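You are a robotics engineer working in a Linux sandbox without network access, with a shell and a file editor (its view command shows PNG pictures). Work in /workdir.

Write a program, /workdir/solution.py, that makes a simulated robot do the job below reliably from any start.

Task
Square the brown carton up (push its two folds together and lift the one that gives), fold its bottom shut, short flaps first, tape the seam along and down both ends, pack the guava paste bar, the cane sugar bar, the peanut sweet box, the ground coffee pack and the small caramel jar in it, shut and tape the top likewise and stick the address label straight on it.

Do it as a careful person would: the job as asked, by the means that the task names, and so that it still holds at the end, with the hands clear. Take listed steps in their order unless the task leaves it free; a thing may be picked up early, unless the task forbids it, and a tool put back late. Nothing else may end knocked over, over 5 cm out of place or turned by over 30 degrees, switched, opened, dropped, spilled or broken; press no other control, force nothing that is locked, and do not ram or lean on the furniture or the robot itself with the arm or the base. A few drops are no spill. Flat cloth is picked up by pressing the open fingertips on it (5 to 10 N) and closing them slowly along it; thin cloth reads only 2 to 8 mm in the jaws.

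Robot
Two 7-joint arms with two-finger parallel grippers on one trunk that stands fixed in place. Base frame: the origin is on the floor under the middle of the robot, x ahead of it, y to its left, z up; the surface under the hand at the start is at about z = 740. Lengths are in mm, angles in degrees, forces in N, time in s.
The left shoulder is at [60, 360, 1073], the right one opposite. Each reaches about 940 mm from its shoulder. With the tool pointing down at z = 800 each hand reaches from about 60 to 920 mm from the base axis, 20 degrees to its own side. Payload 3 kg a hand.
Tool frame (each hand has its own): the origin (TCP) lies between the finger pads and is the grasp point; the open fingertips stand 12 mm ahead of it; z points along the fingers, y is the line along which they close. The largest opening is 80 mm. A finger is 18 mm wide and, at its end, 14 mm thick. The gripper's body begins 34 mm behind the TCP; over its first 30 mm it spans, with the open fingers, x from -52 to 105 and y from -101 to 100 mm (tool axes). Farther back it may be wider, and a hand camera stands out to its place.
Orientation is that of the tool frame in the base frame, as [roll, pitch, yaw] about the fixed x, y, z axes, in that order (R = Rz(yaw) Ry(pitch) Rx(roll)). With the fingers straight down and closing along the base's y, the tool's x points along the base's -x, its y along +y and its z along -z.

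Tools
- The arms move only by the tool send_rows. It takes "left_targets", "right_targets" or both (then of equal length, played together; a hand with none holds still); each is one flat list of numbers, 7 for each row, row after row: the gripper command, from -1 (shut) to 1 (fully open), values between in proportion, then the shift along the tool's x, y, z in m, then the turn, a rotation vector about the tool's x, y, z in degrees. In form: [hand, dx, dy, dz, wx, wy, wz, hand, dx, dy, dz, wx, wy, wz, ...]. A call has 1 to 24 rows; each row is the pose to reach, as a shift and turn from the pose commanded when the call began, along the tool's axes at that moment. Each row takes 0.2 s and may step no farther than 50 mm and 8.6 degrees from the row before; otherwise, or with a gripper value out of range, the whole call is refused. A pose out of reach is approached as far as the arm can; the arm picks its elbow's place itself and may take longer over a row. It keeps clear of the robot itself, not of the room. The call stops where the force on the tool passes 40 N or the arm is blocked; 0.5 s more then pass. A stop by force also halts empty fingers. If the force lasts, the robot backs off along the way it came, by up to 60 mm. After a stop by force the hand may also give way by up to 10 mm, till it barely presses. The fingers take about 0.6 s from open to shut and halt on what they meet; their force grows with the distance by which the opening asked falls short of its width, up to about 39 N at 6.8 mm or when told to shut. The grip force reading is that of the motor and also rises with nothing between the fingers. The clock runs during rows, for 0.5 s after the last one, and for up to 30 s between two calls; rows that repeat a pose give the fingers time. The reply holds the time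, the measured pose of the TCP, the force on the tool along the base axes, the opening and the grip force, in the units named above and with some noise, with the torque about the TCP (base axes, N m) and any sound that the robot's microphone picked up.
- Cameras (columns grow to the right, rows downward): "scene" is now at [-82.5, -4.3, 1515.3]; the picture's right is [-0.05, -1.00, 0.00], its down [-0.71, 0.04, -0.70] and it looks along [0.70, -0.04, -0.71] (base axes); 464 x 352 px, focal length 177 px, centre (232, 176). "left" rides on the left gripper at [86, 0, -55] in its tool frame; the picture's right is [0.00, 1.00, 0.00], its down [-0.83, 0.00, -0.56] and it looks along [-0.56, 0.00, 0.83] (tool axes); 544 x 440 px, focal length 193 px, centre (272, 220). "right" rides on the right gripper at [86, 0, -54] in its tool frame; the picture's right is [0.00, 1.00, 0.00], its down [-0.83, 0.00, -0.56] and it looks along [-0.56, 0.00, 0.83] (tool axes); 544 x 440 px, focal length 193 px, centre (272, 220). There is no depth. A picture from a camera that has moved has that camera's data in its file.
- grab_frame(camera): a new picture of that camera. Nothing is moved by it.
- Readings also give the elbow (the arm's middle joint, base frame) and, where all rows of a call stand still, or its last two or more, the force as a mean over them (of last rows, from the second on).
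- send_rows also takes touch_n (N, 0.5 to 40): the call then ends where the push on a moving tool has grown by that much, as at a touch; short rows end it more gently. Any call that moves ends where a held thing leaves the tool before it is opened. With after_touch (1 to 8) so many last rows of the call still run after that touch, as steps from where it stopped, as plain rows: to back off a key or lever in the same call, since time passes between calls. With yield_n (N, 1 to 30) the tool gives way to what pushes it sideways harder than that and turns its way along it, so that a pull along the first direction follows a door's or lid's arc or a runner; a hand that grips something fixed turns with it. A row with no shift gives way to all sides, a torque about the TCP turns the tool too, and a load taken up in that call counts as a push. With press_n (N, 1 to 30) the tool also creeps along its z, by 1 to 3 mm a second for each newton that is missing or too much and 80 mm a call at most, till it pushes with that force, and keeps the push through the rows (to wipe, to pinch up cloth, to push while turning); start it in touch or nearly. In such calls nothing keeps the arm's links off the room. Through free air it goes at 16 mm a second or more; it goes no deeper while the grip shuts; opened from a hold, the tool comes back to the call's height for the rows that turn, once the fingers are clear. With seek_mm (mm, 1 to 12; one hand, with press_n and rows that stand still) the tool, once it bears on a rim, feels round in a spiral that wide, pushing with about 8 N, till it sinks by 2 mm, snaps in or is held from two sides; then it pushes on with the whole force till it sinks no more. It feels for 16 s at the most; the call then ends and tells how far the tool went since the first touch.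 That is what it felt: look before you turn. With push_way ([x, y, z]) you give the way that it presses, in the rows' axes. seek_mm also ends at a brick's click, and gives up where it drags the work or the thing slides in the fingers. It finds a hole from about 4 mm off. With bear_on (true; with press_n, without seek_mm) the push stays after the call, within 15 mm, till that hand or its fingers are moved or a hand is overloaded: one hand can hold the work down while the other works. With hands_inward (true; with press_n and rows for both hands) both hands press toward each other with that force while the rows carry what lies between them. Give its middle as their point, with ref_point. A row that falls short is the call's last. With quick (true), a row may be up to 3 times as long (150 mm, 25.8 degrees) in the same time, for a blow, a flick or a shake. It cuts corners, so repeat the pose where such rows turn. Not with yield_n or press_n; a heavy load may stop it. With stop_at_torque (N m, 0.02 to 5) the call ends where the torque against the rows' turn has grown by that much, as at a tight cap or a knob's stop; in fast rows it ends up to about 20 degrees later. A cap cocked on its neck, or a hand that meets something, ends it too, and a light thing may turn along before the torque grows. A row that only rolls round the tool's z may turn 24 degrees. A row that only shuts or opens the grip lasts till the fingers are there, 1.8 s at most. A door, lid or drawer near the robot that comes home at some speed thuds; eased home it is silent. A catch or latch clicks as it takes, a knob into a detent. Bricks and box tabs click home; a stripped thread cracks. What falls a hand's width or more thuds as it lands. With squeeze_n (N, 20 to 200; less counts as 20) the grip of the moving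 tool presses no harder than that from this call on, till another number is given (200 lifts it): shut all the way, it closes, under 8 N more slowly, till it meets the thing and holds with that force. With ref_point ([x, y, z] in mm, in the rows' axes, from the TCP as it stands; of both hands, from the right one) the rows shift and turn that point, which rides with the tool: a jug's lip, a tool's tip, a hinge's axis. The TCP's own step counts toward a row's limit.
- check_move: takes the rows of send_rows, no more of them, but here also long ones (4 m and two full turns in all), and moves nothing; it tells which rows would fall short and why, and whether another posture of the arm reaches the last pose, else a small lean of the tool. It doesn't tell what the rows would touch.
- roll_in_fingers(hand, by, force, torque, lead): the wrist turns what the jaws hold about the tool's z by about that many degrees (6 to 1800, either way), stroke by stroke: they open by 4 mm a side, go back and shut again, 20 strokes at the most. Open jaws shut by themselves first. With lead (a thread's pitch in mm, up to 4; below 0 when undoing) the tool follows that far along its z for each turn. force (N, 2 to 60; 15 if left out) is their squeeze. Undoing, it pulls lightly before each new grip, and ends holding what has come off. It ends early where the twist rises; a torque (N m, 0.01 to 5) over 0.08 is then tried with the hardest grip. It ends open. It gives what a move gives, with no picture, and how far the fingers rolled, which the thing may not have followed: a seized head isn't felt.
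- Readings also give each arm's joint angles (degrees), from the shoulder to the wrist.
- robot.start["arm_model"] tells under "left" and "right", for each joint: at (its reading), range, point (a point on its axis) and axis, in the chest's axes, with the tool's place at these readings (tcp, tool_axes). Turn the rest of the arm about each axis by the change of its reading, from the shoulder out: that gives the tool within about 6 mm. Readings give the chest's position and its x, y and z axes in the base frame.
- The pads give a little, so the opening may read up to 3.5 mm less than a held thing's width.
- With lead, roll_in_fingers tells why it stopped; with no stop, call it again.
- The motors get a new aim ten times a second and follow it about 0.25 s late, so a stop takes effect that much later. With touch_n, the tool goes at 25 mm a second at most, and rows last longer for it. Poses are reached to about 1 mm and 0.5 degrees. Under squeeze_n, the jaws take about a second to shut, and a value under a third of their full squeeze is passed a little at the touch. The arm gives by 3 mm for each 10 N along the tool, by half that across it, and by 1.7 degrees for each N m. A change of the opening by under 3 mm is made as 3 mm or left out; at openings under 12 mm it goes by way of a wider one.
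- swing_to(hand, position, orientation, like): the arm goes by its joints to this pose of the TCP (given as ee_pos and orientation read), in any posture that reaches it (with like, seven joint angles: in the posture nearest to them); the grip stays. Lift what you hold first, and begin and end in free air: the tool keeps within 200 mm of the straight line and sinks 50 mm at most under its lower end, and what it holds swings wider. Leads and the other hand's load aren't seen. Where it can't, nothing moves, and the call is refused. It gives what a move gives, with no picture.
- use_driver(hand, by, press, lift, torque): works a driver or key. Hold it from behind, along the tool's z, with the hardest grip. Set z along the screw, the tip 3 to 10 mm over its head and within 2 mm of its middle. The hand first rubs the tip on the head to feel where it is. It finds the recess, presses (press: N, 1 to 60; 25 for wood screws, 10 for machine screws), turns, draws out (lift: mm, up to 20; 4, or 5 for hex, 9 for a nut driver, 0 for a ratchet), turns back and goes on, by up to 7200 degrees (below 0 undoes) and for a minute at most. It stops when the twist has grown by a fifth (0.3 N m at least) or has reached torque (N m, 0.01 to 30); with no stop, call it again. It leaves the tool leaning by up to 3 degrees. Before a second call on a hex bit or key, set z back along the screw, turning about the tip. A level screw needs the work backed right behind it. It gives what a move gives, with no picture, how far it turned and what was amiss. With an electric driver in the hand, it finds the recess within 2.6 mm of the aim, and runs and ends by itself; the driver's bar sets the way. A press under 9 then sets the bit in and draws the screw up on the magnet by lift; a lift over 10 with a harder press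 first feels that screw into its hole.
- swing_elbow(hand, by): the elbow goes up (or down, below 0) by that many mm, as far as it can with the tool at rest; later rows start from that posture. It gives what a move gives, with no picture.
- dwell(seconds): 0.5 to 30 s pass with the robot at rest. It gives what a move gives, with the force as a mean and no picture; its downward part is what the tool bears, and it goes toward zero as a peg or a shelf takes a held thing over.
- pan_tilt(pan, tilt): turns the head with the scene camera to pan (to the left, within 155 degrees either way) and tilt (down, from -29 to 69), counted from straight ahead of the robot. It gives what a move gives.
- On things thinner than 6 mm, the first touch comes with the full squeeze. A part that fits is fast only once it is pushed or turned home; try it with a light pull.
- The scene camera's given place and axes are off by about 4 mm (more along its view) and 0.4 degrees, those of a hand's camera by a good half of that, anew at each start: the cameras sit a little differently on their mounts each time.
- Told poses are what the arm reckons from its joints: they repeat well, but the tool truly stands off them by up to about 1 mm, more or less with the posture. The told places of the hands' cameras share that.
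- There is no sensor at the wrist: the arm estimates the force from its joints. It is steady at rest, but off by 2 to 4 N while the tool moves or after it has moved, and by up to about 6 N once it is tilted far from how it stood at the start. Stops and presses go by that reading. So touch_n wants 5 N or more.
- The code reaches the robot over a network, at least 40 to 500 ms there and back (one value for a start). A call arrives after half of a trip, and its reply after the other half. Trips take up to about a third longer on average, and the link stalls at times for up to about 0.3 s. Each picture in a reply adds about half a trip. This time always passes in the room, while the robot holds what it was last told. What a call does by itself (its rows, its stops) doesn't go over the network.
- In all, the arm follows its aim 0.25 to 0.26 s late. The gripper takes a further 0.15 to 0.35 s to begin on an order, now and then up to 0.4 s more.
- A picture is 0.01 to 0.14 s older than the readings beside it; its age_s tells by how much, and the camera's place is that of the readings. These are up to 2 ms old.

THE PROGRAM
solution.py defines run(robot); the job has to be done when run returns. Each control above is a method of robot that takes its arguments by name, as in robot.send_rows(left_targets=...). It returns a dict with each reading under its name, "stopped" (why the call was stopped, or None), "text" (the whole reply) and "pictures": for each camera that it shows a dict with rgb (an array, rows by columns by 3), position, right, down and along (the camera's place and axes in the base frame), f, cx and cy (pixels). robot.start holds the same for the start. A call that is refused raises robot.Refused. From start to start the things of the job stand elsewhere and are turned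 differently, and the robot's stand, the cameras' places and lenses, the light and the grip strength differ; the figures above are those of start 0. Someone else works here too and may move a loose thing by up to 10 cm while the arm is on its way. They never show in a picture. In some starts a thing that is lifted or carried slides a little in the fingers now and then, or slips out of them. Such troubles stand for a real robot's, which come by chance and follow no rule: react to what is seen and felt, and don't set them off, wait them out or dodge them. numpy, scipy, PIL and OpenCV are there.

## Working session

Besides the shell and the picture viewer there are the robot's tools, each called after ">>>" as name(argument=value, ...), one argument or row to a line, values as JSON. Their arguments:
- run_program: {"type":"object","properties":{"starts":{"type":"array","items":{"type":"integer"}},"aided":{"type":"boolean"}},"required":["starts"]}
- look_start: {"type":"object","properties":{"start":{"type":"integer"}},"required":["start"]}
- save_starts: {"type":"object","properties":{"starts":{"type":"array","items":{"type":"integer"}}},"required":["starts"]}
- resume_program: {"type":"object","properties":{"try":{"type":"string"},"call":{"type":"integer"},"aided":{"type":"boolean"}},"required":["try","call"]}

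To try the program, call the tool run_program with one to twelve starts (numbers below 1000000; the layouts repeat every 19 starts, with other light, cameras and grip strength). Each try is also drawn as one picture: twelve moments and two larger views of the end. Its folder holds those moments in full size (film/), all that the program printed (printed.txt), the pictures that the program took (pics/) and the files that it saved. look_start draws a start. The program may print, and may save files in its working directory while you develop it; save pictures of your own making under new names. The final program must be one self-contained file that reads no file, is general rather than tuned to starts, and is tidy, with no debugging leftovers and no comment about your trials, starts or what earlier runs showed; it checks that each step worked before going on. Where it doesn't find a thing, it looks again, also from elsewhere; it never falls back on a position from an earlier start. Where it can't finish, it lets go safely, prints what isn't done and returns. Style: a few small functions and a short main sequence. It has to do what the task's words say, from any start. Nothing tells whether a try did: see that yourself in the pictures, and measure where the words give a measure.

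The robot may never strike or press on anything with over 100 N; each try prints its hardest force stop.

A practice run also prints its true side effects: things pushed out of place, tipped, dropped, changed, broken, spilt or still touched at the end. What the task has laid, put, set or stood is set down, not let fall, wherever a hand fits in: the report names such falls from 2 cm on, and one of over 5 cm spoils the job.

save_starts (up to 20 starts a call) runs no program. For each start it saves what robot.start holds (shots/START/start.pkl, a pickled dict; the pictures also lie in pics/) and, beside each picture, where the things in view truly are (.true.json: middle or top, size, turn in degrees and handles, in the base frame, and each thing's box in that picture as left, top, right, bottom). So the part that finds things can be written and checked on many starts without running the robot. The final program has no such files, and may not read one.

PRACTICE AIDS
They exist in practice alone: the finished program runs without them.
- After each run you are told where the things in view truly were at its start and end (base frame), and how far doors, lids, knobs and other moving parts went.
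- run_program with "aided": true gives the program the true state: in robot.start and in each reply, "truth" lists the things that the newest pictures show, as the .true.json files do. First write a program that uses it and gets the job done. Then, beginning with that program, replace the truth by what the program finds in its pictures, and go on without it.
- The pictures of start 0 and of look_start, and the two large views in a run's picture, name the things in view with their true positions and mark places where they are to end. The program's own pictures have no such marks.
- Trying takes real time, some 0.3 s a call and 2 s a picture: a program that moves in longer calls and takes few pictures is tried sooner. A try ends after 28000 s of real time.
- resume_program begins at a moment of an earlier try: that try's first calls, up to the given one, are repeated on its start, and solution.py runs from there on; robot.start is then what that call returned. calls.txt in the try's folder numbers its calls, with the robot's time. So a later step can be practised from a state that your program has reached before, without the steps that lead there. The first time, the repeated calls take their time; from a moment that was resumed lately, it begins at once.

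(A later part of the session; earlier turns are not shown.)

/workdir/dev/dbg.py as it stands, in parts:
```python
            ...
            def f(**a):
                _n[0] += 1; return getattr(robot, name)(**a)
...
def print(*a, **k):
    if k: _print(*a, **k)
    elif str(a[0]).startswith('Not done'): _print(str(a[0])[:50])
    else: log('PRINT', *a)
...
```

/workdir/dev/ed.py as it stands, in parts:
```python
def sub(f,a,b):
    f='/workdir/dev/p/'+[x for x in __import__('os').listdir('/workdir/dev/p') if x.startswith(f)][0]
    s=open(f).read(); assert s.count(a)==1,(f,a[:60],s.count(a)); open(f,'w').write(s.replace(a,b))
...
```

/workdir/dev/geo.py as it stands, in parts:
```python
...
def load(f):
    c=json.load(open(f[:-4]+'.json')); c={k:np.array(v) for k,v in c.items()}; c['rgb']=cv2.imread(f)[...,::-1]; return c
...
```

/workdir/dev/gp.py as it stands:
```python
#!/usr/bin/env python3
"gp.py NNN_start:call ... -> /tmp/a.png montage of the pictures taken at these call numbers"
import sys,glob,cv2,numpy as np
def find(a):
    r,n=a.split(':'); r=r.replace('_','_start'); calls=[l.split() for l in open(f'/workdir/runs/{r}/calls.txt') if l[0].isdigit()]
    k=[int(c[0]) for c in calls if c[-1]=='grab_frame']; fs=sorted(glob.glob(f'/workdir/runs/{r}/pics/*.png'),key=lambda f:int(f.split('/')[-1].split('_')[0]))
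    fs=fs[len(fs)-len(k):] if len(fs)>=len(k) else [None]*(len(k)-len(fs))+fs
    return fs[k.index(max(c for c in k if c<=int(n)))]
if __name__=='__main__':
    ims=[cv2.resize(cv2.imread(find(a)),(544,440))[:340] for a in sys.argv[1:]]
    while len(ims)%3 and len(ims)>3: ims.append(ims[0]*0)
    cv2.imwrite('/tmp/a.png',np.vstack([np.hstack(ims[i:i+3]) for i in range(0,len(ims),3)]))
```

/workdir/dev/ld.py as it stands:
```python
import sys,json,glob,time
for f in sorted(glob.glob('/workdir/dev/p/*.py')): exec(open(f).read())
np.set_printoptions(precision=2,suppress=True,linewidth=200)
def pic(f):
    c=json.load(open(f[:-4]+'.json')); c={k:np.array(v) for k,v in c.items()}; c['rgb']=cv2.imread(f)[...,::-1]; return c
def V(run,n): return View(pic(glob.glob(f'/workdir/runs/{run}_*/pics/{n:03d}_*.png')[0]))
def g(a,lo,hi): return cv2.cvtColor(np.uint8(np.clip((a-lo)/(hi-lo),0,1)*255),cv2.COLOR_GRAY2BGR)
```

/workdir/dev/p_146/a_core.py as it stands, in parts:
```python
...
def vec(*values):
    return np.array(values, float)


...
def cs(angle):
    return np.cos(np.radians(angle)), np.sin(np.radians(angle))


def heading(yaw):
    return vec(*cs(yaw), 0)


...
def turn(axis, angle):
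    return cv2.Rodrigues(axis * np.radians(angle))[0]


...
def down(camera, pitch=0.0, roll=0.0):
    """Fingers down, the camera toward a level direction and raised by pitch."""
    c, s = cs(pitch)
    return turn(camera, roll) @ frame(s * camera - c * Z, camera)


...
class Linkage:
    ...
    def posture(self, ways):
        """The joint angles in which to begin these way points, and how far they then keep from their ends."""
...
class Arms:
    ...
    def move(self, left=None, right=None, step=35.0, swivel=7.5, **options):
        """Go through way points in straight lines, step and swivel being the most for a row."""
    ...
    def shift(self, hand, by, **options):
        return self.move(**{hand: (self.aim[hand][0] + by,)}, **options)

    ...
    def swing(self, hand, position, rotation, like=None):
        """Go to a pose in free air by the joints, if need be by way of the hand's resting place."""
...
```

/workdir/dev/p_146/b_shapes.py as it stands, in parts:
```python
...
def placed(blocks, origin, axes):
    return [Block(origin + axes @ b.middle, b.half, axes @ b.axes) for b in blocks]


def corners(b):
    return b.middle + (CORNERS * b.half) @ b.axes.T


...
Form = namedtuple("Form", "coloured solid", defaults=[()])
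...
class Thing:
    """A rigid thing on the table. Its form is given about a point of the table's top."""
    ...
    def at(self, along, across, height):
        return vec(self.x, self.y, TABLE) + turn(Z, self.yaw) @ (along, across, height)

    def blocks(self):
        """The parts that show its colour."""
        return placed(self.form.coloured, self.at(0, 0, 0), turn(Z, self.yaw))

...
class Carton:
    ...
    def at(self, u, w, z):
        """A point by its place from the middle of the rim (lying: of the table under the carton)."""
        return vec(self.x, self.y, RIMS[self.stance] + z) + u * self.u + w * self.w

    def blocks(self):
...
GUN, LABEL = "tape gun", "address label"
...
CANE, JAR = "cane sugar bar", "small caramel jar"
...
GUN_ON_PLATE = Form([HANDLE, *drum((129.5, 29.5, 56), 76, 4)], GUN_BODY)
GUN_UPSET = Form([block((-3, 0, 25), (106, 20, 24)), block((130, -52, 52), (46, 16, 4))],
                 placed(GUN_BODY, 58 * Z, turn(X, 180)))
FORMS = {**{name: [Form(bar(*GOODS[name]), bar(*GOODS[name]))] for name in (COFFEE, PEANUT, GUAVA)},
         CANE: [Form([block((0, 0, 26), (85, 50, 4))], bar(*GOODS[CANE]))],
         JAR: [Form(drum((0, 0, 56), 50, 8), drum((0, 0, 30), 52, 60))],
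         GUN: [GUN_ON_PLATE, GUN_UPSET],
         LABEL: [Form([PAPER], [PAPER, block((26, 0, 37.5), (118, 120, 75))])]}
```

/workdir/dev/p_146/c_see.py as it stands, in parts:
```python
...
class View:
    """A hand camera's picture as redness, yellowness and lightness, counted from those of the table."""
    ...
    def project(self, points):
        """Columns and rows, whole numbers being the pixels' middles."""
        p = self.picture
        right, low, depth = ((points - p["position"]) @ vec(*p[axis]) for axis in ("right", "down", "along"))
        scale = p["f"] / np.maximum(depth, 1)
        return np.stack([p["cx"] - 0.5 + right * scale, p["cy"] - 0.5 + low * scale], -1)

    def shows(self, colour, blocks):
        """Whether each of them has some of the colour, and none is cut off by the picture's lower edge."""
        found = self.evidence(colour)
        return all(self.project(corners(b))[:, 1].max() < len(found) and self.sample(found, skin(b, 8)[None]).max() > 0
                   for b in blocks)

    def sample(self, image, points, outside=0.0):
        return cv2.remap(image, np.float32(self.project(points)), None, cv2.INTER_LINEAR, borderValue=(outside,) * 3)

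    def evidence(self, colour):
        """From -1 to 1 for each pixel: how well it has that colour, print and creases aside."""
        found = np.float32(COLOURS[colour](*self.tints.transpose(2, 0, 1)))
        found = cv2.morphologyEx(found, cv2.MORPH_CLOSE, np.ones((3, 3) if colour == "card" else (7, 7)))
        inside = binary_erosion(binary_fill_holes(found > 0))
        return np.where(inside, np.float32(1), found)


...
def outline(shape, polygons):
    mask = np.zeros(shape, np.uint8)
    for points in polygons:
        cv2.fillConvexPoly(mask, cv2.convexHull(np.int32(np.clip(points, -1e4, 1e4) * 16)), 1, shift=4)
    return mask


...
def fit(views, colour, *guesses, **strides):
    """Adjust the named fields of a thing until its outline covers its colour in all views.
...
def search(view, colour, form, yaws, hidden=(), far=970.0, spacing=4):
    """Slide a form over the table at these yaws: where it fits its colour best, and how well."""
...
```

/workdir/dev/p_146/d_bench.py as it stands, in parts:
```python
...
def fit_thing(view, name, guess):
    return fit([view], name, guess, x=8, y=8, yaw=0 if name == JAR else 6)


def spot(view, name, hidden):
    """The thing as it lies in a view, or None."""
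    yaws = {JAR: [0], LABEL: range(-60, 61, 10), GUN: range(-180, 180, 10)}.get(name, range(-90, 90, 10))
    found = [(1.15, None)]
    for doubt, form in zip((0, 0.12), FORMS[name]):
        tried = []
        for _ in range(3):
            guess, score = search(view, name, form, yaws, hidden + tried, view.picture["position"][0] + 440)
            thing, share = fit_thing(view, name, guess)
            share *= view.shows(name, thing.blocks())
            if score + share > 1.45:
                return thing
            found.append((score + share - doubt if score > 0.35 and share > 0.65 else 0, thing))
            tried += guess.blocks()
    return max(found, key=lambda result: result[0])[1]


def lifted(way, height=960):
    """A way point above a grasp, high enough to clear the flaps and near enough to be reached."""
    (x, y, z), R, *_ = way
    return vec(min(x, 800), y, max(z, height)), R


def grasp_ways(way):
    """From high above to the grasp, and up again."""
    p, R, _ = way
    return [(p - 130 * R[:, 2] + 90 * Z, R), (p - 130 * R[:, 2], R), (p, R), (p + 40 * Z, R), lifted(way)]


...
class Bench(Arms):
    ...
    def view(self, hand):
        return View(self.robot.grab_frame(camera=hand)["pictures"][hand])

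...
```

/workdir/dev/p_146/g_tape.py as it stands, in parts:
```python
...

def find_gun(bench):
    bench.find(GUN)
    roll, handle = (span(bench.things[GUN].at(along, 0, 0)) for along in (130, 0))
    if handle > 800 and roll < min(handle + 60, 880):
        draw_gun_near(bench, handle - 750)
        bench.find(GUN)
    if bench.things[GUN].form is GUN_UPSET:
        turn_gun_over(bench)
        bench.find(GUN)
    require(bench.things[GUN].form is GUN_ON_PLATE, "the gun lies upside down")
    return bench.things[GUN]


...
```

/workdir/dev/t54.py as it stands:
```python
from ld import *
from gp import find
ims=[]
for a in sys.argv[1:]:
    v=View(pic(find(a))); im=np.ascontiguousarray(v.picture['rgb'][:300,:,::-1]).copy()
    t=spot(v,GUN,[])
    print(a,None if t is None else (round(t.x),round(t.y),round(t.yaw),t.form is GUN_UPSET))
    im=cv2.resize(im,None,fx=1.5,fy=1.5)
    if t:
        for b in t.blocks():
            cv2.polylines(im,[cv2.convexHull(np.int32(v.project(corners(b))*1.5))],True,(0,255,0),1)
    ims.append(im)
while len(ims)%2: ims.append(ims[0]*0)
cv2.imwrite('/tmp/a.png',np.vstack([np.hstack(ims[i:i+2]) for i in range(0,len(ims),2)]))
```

```bash
cd /workdir/dev; cat > t58.py <<'E'
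from ld import *
from gp import find
vs=[View(pic(find(a))) for a in ('146_148:407','146_148:409','146_148:412')]
res=[]
for tilt in (60,67,74):
  for z in (24,30,36,42):
    F=Form(*(placed(part, vec(0,29*cs(tilt)[1],z), turn(X,tilt)) for part in GUN_ON_PLATE))
    t,s=fit(vs,GUN,Thing(618,-285,6,F),x=8,y=8,yaw=6); res.append((s,tilt,z,t)); print(tilt,z,round(s,3),round(t.x),round(t.y),round(t.yaw))
t=max(res,key=lambda r:r[0])[3]
ims=[]
for v in vs:
    im=np.ascontiguousarray(v.picture['rgb'][:300,:,::-1]).copy()
    for b in t.blocks(): cv2.polylines(im,[cv2.convexHull(np.int32(v.project(corners(b))))],True,(0,255,0),1)
    ims.append(im)
cv2.imwrite('/tmp/a.png',np.hstack(ims))
E
python3 t58.py
```

```text
60 24 0.644 611 -295 6
60 30 0.611 611 -296 6
60 36 0.579 609 -297 6
60 42 0.545 608 -298 6
67 24 0.717 612 -294 9
67 30 0.681 610 -300 11
67 36 0.643 611 -293 7
67 42 0.612 610 -295 8
74 24 0.778 614 -291 11
74 30 0.747 614 -292 11
74 36 0.718 612 -294 11
74 42 0.686 610 -295 11
```

View /tmp/a.png

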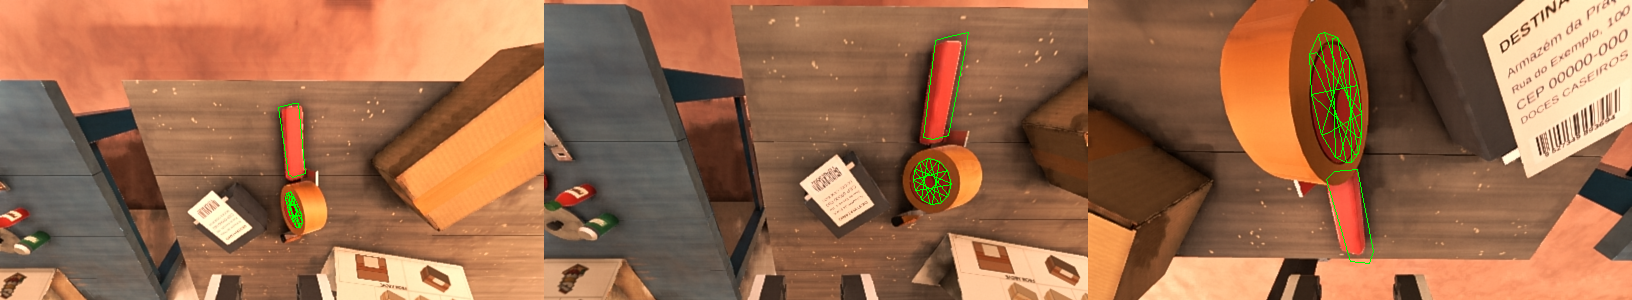

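```bash
cd /workdir/dev; cat > t58.py <<'E'
from ld import *
from gp import find
from multiprocessing import Pool
vs=[View(pic(find(a))) for a in ('146_148:407','146_148:409','146_148:412')]
def one(a):
    tilt,z,pitch=a
    F=Form(*(placed(part, vec(0,29*cs(tilt)[1],z), turn(Y,-pitch)@turn(X,tilt)) for part in GUN_ON_PLATE))
    t,s=fit(vs,GUN,Thing(618,-288,6,F),x=8,y=8,yaw=6); return (round(s,3),a,round(t.x),round(t.y),round(t.yaw))
for r in sorted(Pool(2).map(one,product((67,75,85),(6,12,18),(0,6,12))))[-6:]: print(r)
E
python3 t58.py
```

```text
(0.847, (75, 6, 0), 617, -286, 10)
(0.847, (85, 6, 12), 621, -284, 11)
(0.848, (75, 6, 6), 619, -286, 10)
(0.848, (85, 12, 6), 618, -286, 13)
(0.85, (85, 6, 0), 618, -285, 12)
(0.852, (85, 6, 6), 620, -284, 12)
```

```bash
cd /workdir/dev; cat > e_tmp.py <<'E'
from ed import sub,fn
sub('b_','''FORMS = {**''','''GUN_ON_EDGE = Form(*(placed(part, vec(0, 28, 8), turn(Y, -6) @ turn(X, 78)) for part in GUN_ON_PLATE))
FORMS = {**''')
sub('b_','GUN: [GUN_ON_PLATE, GUN_UPSET]','GUN: [GUN_ON_PLATE, GUN_UPSET, GUN_ON_EDGE]')
sub('c_','''    def sample(self''','''    def covered(self, colour, thing):
        """How many more pixels within a thing's outline have the colour than have not."""
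        found = self.evidence(colour)
        return np.sum(found * outline(found.shape, [self.project(corners(b)) for b in thing.blocks()]))

    def sample(self''')
s=open('p/d_bench.py').read()
a=s.index('def spot(');b=s.index('def lifted(')
s=s[:a]+'''def spot(view, name, hidden):
    """The thing as it lies in a view, in the form that accounts for most of its colour, or None."""
    def best(form):
        found, tried = [(1.2, None)], []
        while len(found) < 4 and found[-1][0] < 1.45:
            guess, score = search(view, name, form, yaws, hidden + tried, view.picture["position"][0] + 440)
            thing, share = fit_thing(view, name, guess)
            likely = score > 0.35 and share > 0.65 and view.shows(name, thing.blocks())
            found.append((likely * (score + share), thing))
            tried += guess.blocks()
        return max(found, key=lambda result: result[0])[1]

    yaws = {JAR: [0], LABEL: range(-60, 61, 10), GUN: range(-180, 180, 10)}.get(name, range(-90, 90, 10))
    return max(filter(None, map(best, FORMS[name])), key=partial(view.covered, name), default=None)


'''+s[b:]
s=s.replace('(1.2, None)','(1.15, None)')
open('p/d_bench.py','w').write(s)
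sub('g_','''def find_gun(bench):
    bench.find(GUN)
''','''def tip_gun_back(bench):
    """Push the roll of the gun that stands on its edge until it tips onto its plate."""
    gun = bench.things[GUN]
    way = gun.at(130, -65, 100), down(heading(gun.yaw - 90)), 0
    high, hover, *_ = grasp_ways(way)
    bench.swing("right", *high, bench.linkage["right"].posture(grasp_ways(way))[0])
    bench.move(right=[(*hover, 0), way], step=20)
    bench.move(right=(gun.at(130, 45, 100),), step=5)
    bench.shift("right", 150 * Z)


def find_gun(bench):
    bench.find(GUN)
    if bench.things[GUN].form is GUN_ON_EDGE:
        tip_gun_back(bench)
        bench.find(GUN)
''')
sub('g_','"the gun lies upside down"','"the gun does not lie on its plate"')
E
python3 e_tmp.py; sed -i 's/t.form is GUN_UPSET/[f is t.form for f in FORMS[GUN]].index(True)/' t54.py; python3 t54.py 146_148:407 146_148:409 146_148:96 146_148:357 146_147:5 144_143:177 144_143:184 121_119:181 121_119:243 120_108:143 143_143:175 134_143:173; timeout 500 python3 vis.py; ./bld.py dev 19 146_148 19_396;  grep -n "^STEP 19\|^STEP 20\|^STEP 22" /workdir/runs/146_start148/log.txt | head -3; cat bld.py; sed -n 56,100p dbg.py
```

```text
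146_148:407 (622, -290, 10, 2)
146_148:409 (622, -286, 10, 2)
146_148:96 (629, -245, 12, 0)
146_148:357 (628, -236, 0, 0)
146_147:5 (652, -453, 8, 0)
144_143:177 (936, -242, -108, 1)
144_143:184 (809, -196, -108, 1)
121_119:181 (597, -404, -6, 1)
121_119:243 (712, -316, -53, 1)
120_108:143 None
143_143:175 (941, -240, -109, 1)
134_143:173 None
coffee 50 share [0.76 0.82 0.88] err50/max [2.2 4. ] bad []
peanut 44 share [0.94 0.95 0.97] err50/max [3.05 4.5 ] bad [(107, 'r', 0.99, None), (12, 'r', 0.98, None)]
guava 50 share [0.48 0.89 0.96] err50/max [2.75 5.2 ] bad [(153, 'r', 0.65, None), (120, 'r', 0.48, None)]
cane 50 share [0.92 0.94 0.97] err50/max [2.8  4.41] bad []
jar 50 share [0.76 0.85 0.93] err50/max [2.15 5.  ] bad []
gun 50 share [0.82 0.83 0.86] err50/max [ 3.65 43.55] bad [(149, 'r', 0.86, np.float64(60.4)), (145, 'r', 0.84, np.float64(44.0)), (130, 'r', 0.86, np.float64(62.4)), (126, 'r', 0.86, np.float64(45.5)), (111, 'r', 0.84, np.float64(59.2)), (107, 'r', 0.86, np.float64(43.5)), (12, 'r', 0.84, np.float64(42.9))]
label 46 share [0.98 0.99 1.  ] err50/max [3.   4.65] bad []
370:STEP 19 tape the top n=355 t=747
1219:STEP 20 lay the label on it n=801 t=1732
1282:STEP 22 put the gun back n=861 t=1840
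#!/usr/bin/env python3
# bld.py            -> final program;  bld.py dev [last] [run first]  -> with logging, steps first..last
import os,sys,glob,pickle,py_compile
src=''.join(open(f).read().rstrip('\n')+'\n\n\n' for f in sorted(glob.glob('/workdir/dev/p/*.py'))).rstrip('\n')+'\n'
a=sys.argv[1:]
if a:
    last=int(a[1]) if len(a)>1 else 99; first=0; state=None
    if len(a)>2:
        first=int(a[3].split("_")[0]); d=(glob.glob('/workdir/runs/'+a[2].replace('_start','_').replace('_','_start')) if '_' in a[2] else glob.glob(f'/workdir/runs/{a[2]}_*'))[0]; state=pickle.load(open(f"{d}/state{a[3]}.pkl","rb")); print('resume',d.split('/')[-1],'call',state[0])
    S=pickle.load(open('/workdir/shots/0/start.pkl','rb')); M={k:S[k] for k in ('arm_model','chest position')}
    src+=f'\nTRACE={os.environ.get("TRACE","").split()!r}\nMODEL={M!r}\nFIRST,LAST,STATE={first},{last+1},{state!r}\n'+open('/workdir/dev/dbg.py').read()
open('/workdir/solution.py','w').write(src); py_compile.compile('/workdir/solution.py',doraise=True); print('built',src.count('\n'),'lines')
_plain = [(t, s) for t, s in STEPS]
def _wrap(i, title, step):
    def wrapped(bench):
        log(f"STEP {i} {title} n={_n[0]} t={bench.last['t']:.0f}")
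        pickle.dump((_n[0], {k: (t.x, t.y, t.yaw) for k, t in bench.things.items()}, bench.carton and bench.carton.__dict__, bench.gun_place and (bench.gun_place.x, bench.gun_place.y, bench.gun_place.yaw)), open(f'state{i}.pkl' if i not in _begun else f'state{i}_{_n[0]}.pkl', 'wb')); _begun.add(i)
        try: return step(bench)
        except Exception as e:
            log('FAIL', i, title, type(e).__name__, str(e)[:200], '@', '>'.join(f.name for f in traceback.extract_tb(e.__traceback__)[1:]))
            for c in ('scene', 'left', 'right'): _note(bench.robot.grab_frame(camera=c))
            log('   ', _angles()); raise
    return wrapped
STEPS = [(t, _wrap(i, t, s)) for i, (t, s) in enumerate(_plain)][FIRST:LAST]
_init = Bench.__init__
def init(self, robot):
    class Counted:
        start, Refused = {**MODEL, **robot.start}, robot.Refused
        def __getattr__(_, name):
            def f(**a):
                _n[0] += 1; return getattr(robot, name)(**a)
            return f
    _init(self, Counted())
    if STATE:
        _n[0], things, carton, gun = STATE
        self.things = {k: Thing(*v, FORMS[k][0]) for k, v in things.items()}
        self.carton = carton and Carton(**carton); self.gun_place = gun and Thing(*gun, FORMS[GUN][0])
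Bench.__init__ = init
_run = run
def run(robot):
    try: _run(robot)
    except (Failed, robot.Refused) as e: print('ended:', str(e)[:100])
def _tell(cls, name):
    f = getattr(cls, name)
    def g(self, *a):
        v = f(self, *a); log(f'FELT {name} {v:.1f}'); return v
    setattr(cls, name, g)
_tell(Roller, 'feel_wall'); _tell(Roller, 'feel_top')
_taped = taped
def taped(*a):
    v = _taped(*a); log(f'FELT taped {v:.2f}'); return v
_print = print
def print(*a, **k):
    if k: _print(*a, **k)
    elif str(a[0]).startswith('Not done'): _print(str(a[0])[:50])
    else: log('PRINT', *a)
_approach = Bench.approachTraceback (most recent call last):
  File "/workdir/dev/./bld.py", line 9, in <module>
    first=int(a[3].split("_")[0]); d=(glob.glob('/workdir/runs/'+a[2].replace('_start','_').replace('_','_start')) if '_' in a[2] else glob.glob(f'/workdir/runs/{a[2]}_*'))[0]; state=pickle.load(open(f"{d}/state{a[3]}.pkl","rb")); print('resume',d.split('/')[-1],'call',state[0])
                                                                                                                                                                                                   ~~~~^^^^^^^^^^^^^^^^^^^^^^^^^^^^^
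FileNotFoundError: [Errno 2] No such file or directory: '/workdir/runs/146_start148/state19_396.pkl'
```

```bash
cd /workdir/dev; python3 -c "
import pickle;d='/workdir/runs/146_start148/';s=pickle.load(open(d+'state22.pkl','rb'));print(s);pickle.dump((406,)+s[1:],open(d+'state22_406.pkl','wb'))"; sed -n '405,412p' /workdir/runs/146_start148/calls.txt; ./bld.py dev 23 146_148 22_406
```

```text
(861, {'tape gun': (np.float64(623.0), np.float64(-298.5), 1.5), 'address label': (np.float64(760.5), np.float64(-439.75), 39.625)}, {'x': 632.375, 'y': np.float64(30.22729365644932), 'yaw': np.float64(-41.52886238061304), 'stance': 'upright', 'corner': 92.5, 'near': 86.0, 'far': 79.0, 'left': 88.0, 'right': 84.0}, (np.float64(621.25), np.float64(-240.75), 11.6875))
405 877.9 s send_rows
406 882.0 s swing_to
407 882.2 s grab_frame
408 885.8 s swing_to
409 886.0 s grab_frame
410 893.2 s swing_to
411 894.4 s send_rows
412 894.7 s grab_frame
resume 146_start148 call 406
built 1739 lines
```

>>> resume_program(
  try="146_start148",
  call=406,
  aided=true,
)

```text
start 148: the program ran to its end; ended at 904 s after 9 calls; force stops 0; side effects: none; picture: runs/147_start148/film.png
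truly, at the start (base frame, mm): brown carton middle [652.0, 232.0, 742.0], turned -78.0 degrees; guava paste bar middle [625.0, 439.0, 756.0], turned -43.0 degrees; brown carton inside top [609.0, 223.0, 828.0], turned -78.0 degrees; cane sugar bar middle [886.0, 426.0, 754.0], turned 6.0 degrees; peanut sweet box middle [636.0, 630.0, 757.0], turned -101.0 degrees; ground coffee pack middle [807.0, 594.0, 759.0], turned -158.0 degrees; small caramel jar middle [554.0, 548.0, 770.0], turned 88.0 degrees; address label middle [765.0, -436.0, 815.0], turned -51.0 degrees; brown carton back bottom flap middle [596.0, 47.0, 752.0], turned to 0.0 degrees (shut 90.0, open 0.0); brown carton back wall middle [687.0, 66.0, 752.0], turned to 178.0 degrees (shut 90.0, open 0.0); brown carton left bottom flap middle [557.0, 248.0, 749.0], turned to 0.0 degrees (shut 90.0, open 0.0); red tape gun middle [714.0, -205.0, 769.0], turned 12.0 degrees; brown carton front bottom flap middle [561.0, 213.0, 742.0], turned to 0.0 degrees (shut 90.0, open 0.0); brown carton left wall middle [645.0, 267.0, 749.0], turned to 2.0 degrees (shut 90.0, open 0.0); brown carton back top flap middle [779.0, 85.0, 752.0], turned to 0.0 degrees (shut 90.0, open 0.0); brown carton left top flap middle [733.0, 285.0, 749.0], turned to 0.0 degrees (shut 90.0, open 0.0)
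truly, at the end (base frame, mm): brown carton middle [569.0, -33.0, 792.0], turned 138.0 degrees; guava paste bar middle [688.0, -36.0, 763.0], turned -132.0 degrees; brown carton inside top [627.0, 32.0, 748.0], turned 138.0 degrees; cane sugar bar middle [568.0, 73.0, 761.0], turned -132.0 degrees; peanut sweet box middle [650.0, 51.0, 760.0], turned -132.0 degrees; ground coffee pack middle [651.0, 53.0, 796.0], turned -132.0 degrees; small caramel jar middle [597.0, -10.0, 773.0], turned -123.0 degrees; address label middle [765.0, -436.0, 815.0], turned -51.0 degrees; red tape gun middle [702.0, -217.0, 769.0], turned 6.0 degrees; brown carton back top flap middle [656.0, 65.0, 843.0], turned to 90.3 degrees (shut 90.0, open 0.0); label feeder middle [785.0, -419.0, 777.0], turned -51.0 degrees; brown carton right wall middle [536.0, 113.0, 792.0], turned to 89.6 degrees (shut 90.0, open 0.0); brown carton back wall middle [684.0, 97.0, 792.0], turned to 90.4 degrees (shut 90.0, open 0.0); brown carton left top flap middle [686.0, -20.0, 839.0], turned to 90.0 degrees (shut 90.0, open 0.0); brown carton front top flap middle [598.0, -1.0, 843.0], turned to 90.2 degrees (shut 90.0, open 0.0); brown carton left wall middle [718.0, -49.0, 792.0], turned to 89.6 degrees (shut 90.0, open 0.0)
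truly, parts that move: brown carton back bottom flap turns from 90 (shut) to 0 (open) degrees: 0 at the start, -89 to 90.3 on the way, 90 at the end; brown carton back wall turns from 90 (shut) to 0 (open) degrees: 178 at the start, 45 to 178 on the way, 90.4 at the end; brown carton left bottom flap turns from 90 (shut) to 0 (open) degrees: 0 at the start, 0 to 122.6 on the way, 89.8 at the end; brown carton front bottom flap turns from 90 (shut) to 0 (open) degrees: 0 at the start, -108.6 to 90.3 on the way, 90 at the end; brown carton left wall turns from 90 (shut) to 0 (open) degrees: 2 at the start, 2 to 135 on the way, 89.6 at the end; brown carton back top flap turns from 90 (shut) to 0 (open) degrees: 0 at the start, -108.8 to 90.3 on the way, 90.3 at the end; brown carton left top flap turns from 90 (shut) to 0 (open) degrees: 0 at the start, -100.3 to 127.2 on the way, 90 at the end; brown carton front top flap turns from 90 (shut) to 0 (open) degrees: 0 at the start, -89.6 to 90.3 on the way, 90.2 at the end
```

```bash
cd /workdir/dev; for s in 150 151 152; do echo == $s; awk '/^STEP 2 /{c=1} /^STEP 4 /{c=0} c' /workdir/runs/146_start$s/log.txt | grep -v "let_go\|park>\|measure_carton\|^PRINT\|slide_flat\|lookouts" | cut -c1-150 | head -52; done
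```

```text
== 150
STEP 2 square the carton up n=6 t=4
FIT 7 card 0.99 lying 710 -12 0.0 c2 flaps [0 0 0 0] | true in [665 75 828] yaw -90.0 bw [710 -95 752] lw=2
FIT 15 card 0.99 lying 589 -25 0.4 c2 flaps [0 0 0 0] | true in [543 63 828] yaw -90.0 bw [588 -107 752] lw=2
  17 t25 open_out>swing l[587 201 913] F[-2 0 -2] w60.0 q[8 13 8 127 -3 40 -71]
  18 t27 open_out>swing r[578 -220 926] F[0 1 0] w60.0 q[8 19 6 112 1 68 -28]
  19 t28 square_up>open_out l[589 201 783] F[-2 0 3] w49.9 r[578 -220 796] F[0 2 -1] w80.0
  20 t30 square_up>open_out l[588 201 754] F[-3 -2 0] w49.9 r[577 -220 765] F[-1 1 1] w80.0
  21 t32 square_up>open_out l[587 190 754] F[-2 0 1] w49.9 r[578 -208 765] F[0 0 -1] w80.0
  22 t34 open_out>press r[580 -193 764] F[2 -24 2] w80.2
  23 t36 open_out>rub r[579 -191 772] F[2 -26 -1] w80.2
  24 t38 open_out>rub r[580 -190 784] F[1 -25 0] w80.2
  25 t39 open_out>rub r[579 -185 806] F[2 -23 2] w80.2
  26 t41 open_out>rub r[579 -178 832] F[1 -18 4] w80.2
  27 t43 open_out>rub r[579 -169 855] F[-1 -13 4] w80.0
  28 t48 square_up>open_out l[590 223 763] F[-10 26 19] w49.9 r[580 -72 925] F[-2 -20 18] w80.0
  29 t51 square_up>open_out l[590 218 761] F[-1 2 1] w49.9 r[578 -58 919] F[0 -1 2] w80.0 stopped in row 7 (right hand): the force on the tool passed 
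FAIL 2 square the carton up Failed stopped in row 7 (right hand): the force on the tool passed its limit at 40 N (the readings are from after the stop
    bbf=2 lw=88
STEP 2 square the carton up n=42 t=73
FIT 45 card 0.98 lying 583 -13 -1.3 c26 flaps [0 0 0 0] | true in [538 64 828] yaw -92.0 bw [577 -92 815] bbf=1 lw=24
  47 t81 open_out>swing l[588 204 914] F[-4 -1 2] w49.9 q[11 13 6 127 -2 40 -73]
  48 t83 open_out>swing r[566 -199 984] F[-1 1 0] w80.0 q[8 14 9 111 2 75 -24]
  49 t85 square_up>open_out l[587 205 784] F[-1 0 2] w49.9 r[565 -199 856] F[-1 2 0] w80.0
  50 t86 square_up>open_out l[588 204 753] F[-2 1 0] w49.9 r[567 -200 824] F[-1 1 1] w80.0
  51 t87 square_up>open_out l[588 193 753] F[-1 4 0] w49.9 r[567 -188 824] F[1 -3 0] w80.0
  52 t89 open_out>rub r[568 -174 847] F[0 -8 3] w80.0
  53 t94 square_up>open_out l[590 226 761] F[-9 25 18] w49.9 r[573 -72 918] F[1 -18 11] w80.0
  54 t96 square_up>open_out l[591 223 759] F[-4 20 14] w49.9 r[571 -54 918] F[-1 -10 13] w80.0
  55 t99 open_out>press r[572 -54 918] F[-2 -11 18] w80.2
  56 t100 square_up>overbend l[588 230 769] F[-1 0 0] w49.9
  57 t104 square_up>overbend l[591 366 1039] F[-2 1 -2] w49.9
  58 t106 square_up>overbend r[572 2 907] F[1 3 13] w80.0
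  59 t109 square_up>overbend r[571 42 873] F[0 1 4] w80.0
  60 t111 overbend>press r[571 42 868] F[-6 -2 20] w80.0
  61 t116 square_up>overbend r[568 -121 907] F[1 2 4] w80.0
  62 t117 square_up>overbend r[567 -120 1065] F[0 2 -1] w80.0
FIT 65 card 0.98 lying 584 20 0.2 c71 flaps [0 0 0 0] | true in [537 47 828] yaw -90.0 bw [581 -13 905] bbf=1 fbf=1 lw=70
STEP 3 stand it bottom up n=66 t=121
  68 t131 stand_up r[439 -8 1052] F[0 -2 1] w40.0
  69 t134 stand_up r[464 -10 914] F[-2 -2 3] w40.0
  70 t136 stand_up>grip r[464 -10 914] F[-1 -2 2] w3.2
  71 t138 stand_up r[464 -10 1084] F[-1 -2 0] w3.2
  72 t143 stand_up r[548 -44 1086] F[0 1 -1] w3.2
  73 t145 stand_up r[548 -63 1085] F[-1 2 -2] w3.2
  74 t148 stand_up r[549 -63 1002] F[-1 1 1] w3.2
  75 t149 stand_up>grip r[549 -63 1002] F[-1 1 2] w28.2
  76 t151 stand_up r[549 -63 1122] F[-1 0 -2] w28.2
FIT 79 card 0.98 bottom up 618 -12 -45.5 c80 flaps [1 2 2 -2] | true in [625 -26 921] yaw 135.0 bw [544 -63 876] bbf=-1 lw=79
== 151
STEP 2 square the carton up n=24 t=40
FIT 25 card 0.99 lying 664 -10 3.0 c2 flaps [0 0 0 0] | true in [619 70 828] yaw -87.0 bw [671 -98 752] lw=2
FIT 33 card 0.99 lying 594 -19 0.0 c2 flaps [0 0 0 0] | true in [551 63 828] yaw -90.0 bw [595 -107 752] lw=2
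FIT 41 card 0.99 lying 586 -20 0.6 c2 flaps [0 0 0 0] | true in [543 62 828] yaw -90.0 bw [588 -108 752] lw=2
  43 t72 open_out>swing l[584 206 914] F[-1 -1 0] w61.0 q[13 13 4 128 -1 39 -72]
  44 t74 open_out>swing r[575 -215 925] F[0 0 3] w59.9 q[7 19 8 113 0 68 -27]
  45 t75 square_up>open_out l[583 207 783] F[0 -1 0] w50.0 r[576 -215 796] F[-1 2 -1] w79.9
  46 t77 square_up>open_out l[585 205 754] F[-2 0 0] w50.0 r[576 -215 765] F[0 2 3] w79.9
  47 t78 square_up>open_out l[585 193 754] F[-1 0 0] w50.0 r[575 -203 766] F[-1 1 1] w79.9
  48 t80 open_out>press r[577 -187 765] F[1 -23 4] w80.2
  49 t82 open_out>rub r[577 -185 772] F[1 -25 1] w80.2
  50 t84 open_out>rub r[577 -184 785] F[2 -26 2] w80.2
  51 t86 open_out>rub r[578 -179 806] F[1 -24 4] w80.2
  52 t88 open_out>rub r[577 -173 832] F[1 -19 5] w80.2
  53 t90 open_out>rub r[577 -164 855] F[1 -12 6] w79.9
  54 t95 square_up>open_out l[585 226 760] F[-7 22 14] w50.0 r[577 -64 922] F[-1 -13 11] w79.9
  55 t97 square_up>open_out l[586 228 760] F[-7 27 14] w50.0 r[577 -54 923] F[-2 -18 19] w79.9
  56 t98 open_out>press r[576 -53 919] F[-2 -2 0] w79.9 stopped in row 2 (right hand): the force on the tool passed its limit at 40 N (the readings ar
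FAIL 2 square the carton up Failed stopped in row 2 (right hand): the force on the tool passed its limit at 40 N (the readings are from after the stop
    bbf=2 lw=88
STEP 2 square the carton up n=69 t=123
FIT 72 card 0.99 lying 579 1 -2.8 c28 flaps [0 0 0 0] | true in [537 75 828] yaw -92.0 bw [575 -78 822] bbf=1 lw=27
  74 t132 open_out>swing l[589 216 914] F[0 -1 0] w50.0 q[8 13 7 127 -3 40 -76]
  75 t134 open_out>swing r[557 -184 990] F[0 1 3] w79.9 q[11 13 7 112 4 75 -22]
  76 t136 square_up>open_out l[590 216 784] F[-1 0 0] w50.0 r[557 -184 859] F[-1 2 1] w79.9
  77 t137 square_up>open_out l[589 217 754] F[0 -2 0] w50.0 r[558 -183 830] F[0 3 -1] w79.9
  78 t139 square_up>open_out l[588 205 753] F[-2 0 0] w50.0 r[558 -172 830] F[0 0 -2] w79.9
  79 t141 open_out>rub r[560 -157 848] F[-1 -12 6] w79.9
  80 t146 square_up>open_out l[593 235 762] F[-2 18 16] w50.0 r[565 -54 914] F[0 -11 5] w79.9
  81 t148 square_up>open_out l[593 236 760] F[0 18 13] w50.0 r[566 -42 918] F[2 -12 11] w79.9
  82 t151 open_out>press r[566 -41 917] F[-1 -13 17] w80.2
  83 t152 square_up>overbend l[590 243 770] F[0 -1 0] w50.0
  84 t155 square_up>overbend l[597 378 1041] F[0 -2 -2] w50.0
  85 t158 square_up>overbend r[567 13 910] F[-1 1 15] w79.9
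  86 t161 square_up>overbend r[567 54 877] F[-2 2 3] w79.9
  87 t163 overbend>press r[568 54 868] F[-8 0 21] w79.9
  88 t168 square_up>overbend r[563 -109 906] F[0 2 5] w79.9
  89 t170 square_up>overbend r[561 -108 1065] F[0 1 0] w79.9
FIT 92 card 0.99 lying 583 30 0.2 c70 flaps [0 0 0 0] | true in [538 56 828] yaw -89.0 bw [583 -3 904] bbf=1 lw=69
STEP 3 stand it bottom up n=93 t=174
  95 t184 stand_up r[438 2 1051] F[1 7 0] w40.0
  96 t186 stand_up r[463 1 915] F[-3 6 2] w40.0
  97 t189 stand_up>grip r[463 1 915] F[-2 7 2] w3.2
  98 t191 stand_up r[464 1 1085] F[1 5 -4] w3.2
  99 t196 stand_up r[549 -38 1085] F[1 4 -2] w3.2
  100 t198 stand_up r[548 -63 1085] F[-2 5 -1] w3.2
  101 t201 stand_up r[548 -62 1002] F[-1 3 2] w3.2
  102 t203 stand_up>grip r[548 -62 1002] F[0 3 2] w28.4
  103 t204 stand_up r[547 -63 1122] F[-1 4 -2] w28.4
FIT 106 card 0.99 bottom up 614 -8 -45.1 c81 flaps [0 -2 1 -1] | true in [625 -24 921] yaw 135.0 bw [543 -62 876] bbf=-1 lw=80
== 152
STEP 2 square the carton up n=22 t=30
FIT 23 card 0.99 lying 709 -10 0.0 c2 flaps [0 0 0 0] | true in [665 75 828] yaw -90.0 bw [710 -95 752] lw=2
FIT 31 card 0.99 lying 597 -22 3.8 c2 flaps [0 0 0 0] | true in [549 61 828] yaw -87.0 bw [603 -106 752] lw=2
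FIT 39 card 0.99 lying 587 -24 0.0 c2 flaps [0 0 0 0] | true in [544 61 828] yaw -90.0 bw [587 -109 752] lw=2
  41 t61 open_out>swing l[587 202 914] F[2 -2 5] w60.9 q[11 13 6 127 -2 40 -72]
  42 t63 open_out>swing r[575 -219 926] F[0 1 0] w60.1 q[21 19 -6 113 5 68 -30]
  43 t64 square_up>open_out l[587 201 783] F[0 -1 4] w49.8 r[576 -219 795] F[1 0 2] w80.0
  44 t66 square_up>open_out l[587 201 754] F[1 -1 2] w49.8 r[573 -219 765] F[1 0 0] w80.0
  45 t67 square_up>open_out l[587 189 753] F[0 1 1] w49.8 r[574 -208 766] F[1 0 0] w80.0
  46 t69 open_out>press r[575 -192 765] F[3 -23 0] w80.0
  47 t71 open_out>rub r[576 -190 772] F[2 -27 0] w80.0
  48 t72 open_out>rub r[576 -189 785] F[1 -27 1] w80.0
  49 t74 open_out>rub r[576 -185 806] F[2 -24 3] w80.0
  50 t76 open_out>rub r[576 -178 832] F[0 -18 6] w80.0
  51 t78 open_out>rub r[576 -169 856] F[1 -12 5] w80.0
  52 t83 square_up>open_out l[588 216 757] F[0 7 7] w49.8 r[575 -67 917] F[1 -7 4] w80.0
  53 t85 square_up>open_out l[588 218 756] F[0 14 5] w49.8 r[576 -57 917] F[2 -8 11] w80.0 the left forearm leant on something, up to 5 N
  54 t87 open_out>press r[576 -56 917] F[-1 -9 18] w80.0
  55 t89 square_up>overbend l[587 228 770] F[3 -3 2] w49.8
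  56 t92 square_up>overbend l[587 366 1040] F[-1 -3 0] w49.8
  57 t94 square_up>overbend r[575 -2 905] F[1 4 11] w80.0
  58 t97 square_up>overbend r[573 38 867] F[-1 -1 5] w79.8
  59 t99 overbend>press r[574 38 866] F[-6 -4 21] w80.0
  60 t104 square_up>overbend r[575 -125 906] F[1 0 5] w79.8
  61 t105 square_up>overbend r[574 -125 1064] F[1 2 -1] w80.0
FIT 64 card 0.99 lying 590 14 2.2 c70 flaps [0 0 0 0] | true in [544 41 828] yaw -88.0 bw [590 -16 905] bbf=2 lw=70
STEP 3 stand it bottom up n=65 t=109
  67 t118 stand_up r[446 -21 1050] F[2 0 -1] w39.9
  68 t121 stand_up r[470 -21 915] F[0 -1 0] w39.9
  69 t123 stand_up>grip r[470 -21 914] F[1 -1 0] w3.1
  70 t125 stand_up r[470 -21 1085] F[2 -1 -1] w3.1
  71 t130 stand_up r[548 -42 1085] F[0 1 0] w3.1
  72 t132 stand_up r[547 -62 1084] F[1 0 -2] w3.1
  73 t134 stand_up r[547 -62 1003] F[1 0 0] w3.1
  74 t136 stand_up>grip r[548 -62 1002] F[1 0 1] w28.1
  75 t138 stand_up r[548 -62 1122] F[1 0 -1] w28.1
FIT 78 card 0.99 bottom up 617 -14 -45.5 c82 flaps [1 2 2 -1] | true in [626 -26 921] yaw 135.0 bw [546 -65 876] bbf=-1 lw=80
```

```bash
cd /workdir/dev; cat unf.py | head -30; ls /workdir/runs/146_start144 /workdir/runs/146_start144/film | head -90 | tr '\n' ' '
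```

```text
# unf.py run/fitNNN.pkl ... : unfolded top + end walls as seen by each camera
from ld import *
import pickle
rows=[]
for f in sys.argv[1:]:
    pics,_,c,_=pickle.load(open(glob.glob('/workdir/runs/'+f)[0],'rb')); c=Carton(**c); ims=[]
    s,w=np.meshgrid(np.arange(-215,215,.8),np.arange(95,-95,-.8))
    pts=c.at(0,0,2)+np.clip(s,-124,124)[...,None]*c.u+w[...,None]*c.w-np.maximum(abs(s)-124,0)[...,None]*Z
    for p in pics:
        v=View(p); im=cv2.remap(np.ascontiguousarray(p['rgb'][...,::-1]),np.float32(v.project(pts)),None,cv2.INTER_CUBIC)
        for k in (-174,-124,124,174): cv2.line(im,(int((k+215)/.8),0),(int((k+215)/.8),25),(0,255,0))
        ims.append(im)
    rows.append(np.hstack(ims))
cv2.imwrite('/tmp/u.png',np.vstack(rows))
/workdir/runs/146_start144: calls.txt film film.png fit003.pkl fit003_card.jpg fit007.pkl fit007_card.jpg fit015.pkl fit015_card.jpg fit023.pkl fit023_card.jpg fit048.pkl fit048_card.jpg fit062.pkl fit062_card.jpg fit071.pkl fit071_card.jpg fit084.pkl fit084_card.jpg fit102.pkl fit102_card.jpg fit161.pkl fit161_card.jpg fit191.pkl fit191_card.jpg fit202.pkl fit202_card.jpg fit210.pkl fit210_card.jpg fit219.pkl fit219_card.jpg fit223.pkl fit223_card.jpg fit243.pkl fit243_card.jpg fit263.pkl fit263_card.jpg fit283.pkl fit283_card.jpg fit319.pkl fit319_card.jpg fit339.pkl fit339_card.jpg fit352.pkl fit352_card.jpg fit370.pkl fit370_card.jpg fit421.pkl fit421_card.jpg log.txt pics printed.txt solution.py state0.pkl state1.pkl state10.pkl state11.pkl state12.pkl state13.pkl state14.pkl state15.pkl state16.pkl state17.pkl state18.pkl state19.pkl state2.pkl state20.pkl state21.pkl state22.pkl state23.pkl state3.pkl state4.pkl state5.pkl state6.pkl state7.pkl state8.pkl state9.pkl  /workdir/runs/146_start144/film: 00_0s.png 01_40s.png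 02_75s.png 03_114s.png 04_162s.png 05_227s.png 06_321s.png 07_447s.png 08_618s.png 09_725s.png 
```

```bash
cd /workdir/dev; cat > ver.py <<'E'
#!/usr/bin/env python3
"ver.py RUN [first last] -> /tmp/v.png: per start bottom ends, contents, top ends, label"
import sys,glob,json,cv2,numpy as np
rows=[]; ds=sorted(glob.glob(f'/workdir/runs/{sys.argv[1]}_start*'))
if len(sys.argv)>2: ds=ds[int(sys.argv[2]):int(sys.argv[3])]
for d in ds:
    fs=sorted((f for f in glob.glob(d+'/pics/*.png') if 'scene' not in f),key=lambda f:int(f.split('/')[-1].split('_')[0]))
    C=[json.load(open(f[:-4]+'.json')) for f in fs]
    def last(test,before=None):
        k=[i for i,(f,c) in enumerate(zip(fs,C)) if test(f,np.array(c['position']),np.array(c['along'])) and (before is None or i<before)]
        return k[-1] if k else None
    def end(h,z): return last(lambda f,p,a: h in f and abs(p[2]-z)<9 and abs(a[0])>.25 and abs(a[1])>.25 and a[0]*a[1]<0 and (a[0]>0)==(h=='left') and abs(p[1])<260)
    b=[end('left',1074),end('right',1074)]; t=[end('left',990),end('right',990)]
    hov=last(lambda f,p,a:'left' in f and p[2]<1005 and p[1]>90,t[0])
    lab=last(lambda f,p,a:'right' in f and 1015<p[2]<1060 and abs(p[1])<200)
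    ims=[]
    for k,crop in zip(b+[None if hov is None else hov+1]+t+[lab],((40,300,110,430),)*2+((60,290,130,413),)+((40,300,110,430),)*2+((20,280,110,430),)):
        im=np.zeros((220,270,3),np.uint8) if k is None or k>=len(fs) else cv2.resize(cv2.imread(fs[k])[crop[0]:crop[1],crop[2]:crop[3]],(270,220),interpolation=cv2.INTER_AREA)
        ims.append(im)
    r=np.hstack(ims); cv2.putText(r,d.split('start')[1],(4,18),0,.6,(255,255,255),2); rows.append(r)
cv2.imwrite('/tmp/v.png',np.vstack(rows))
E
chmod +x ver.py; ./ver.py 146 0 6
```

```text
(no output)
```

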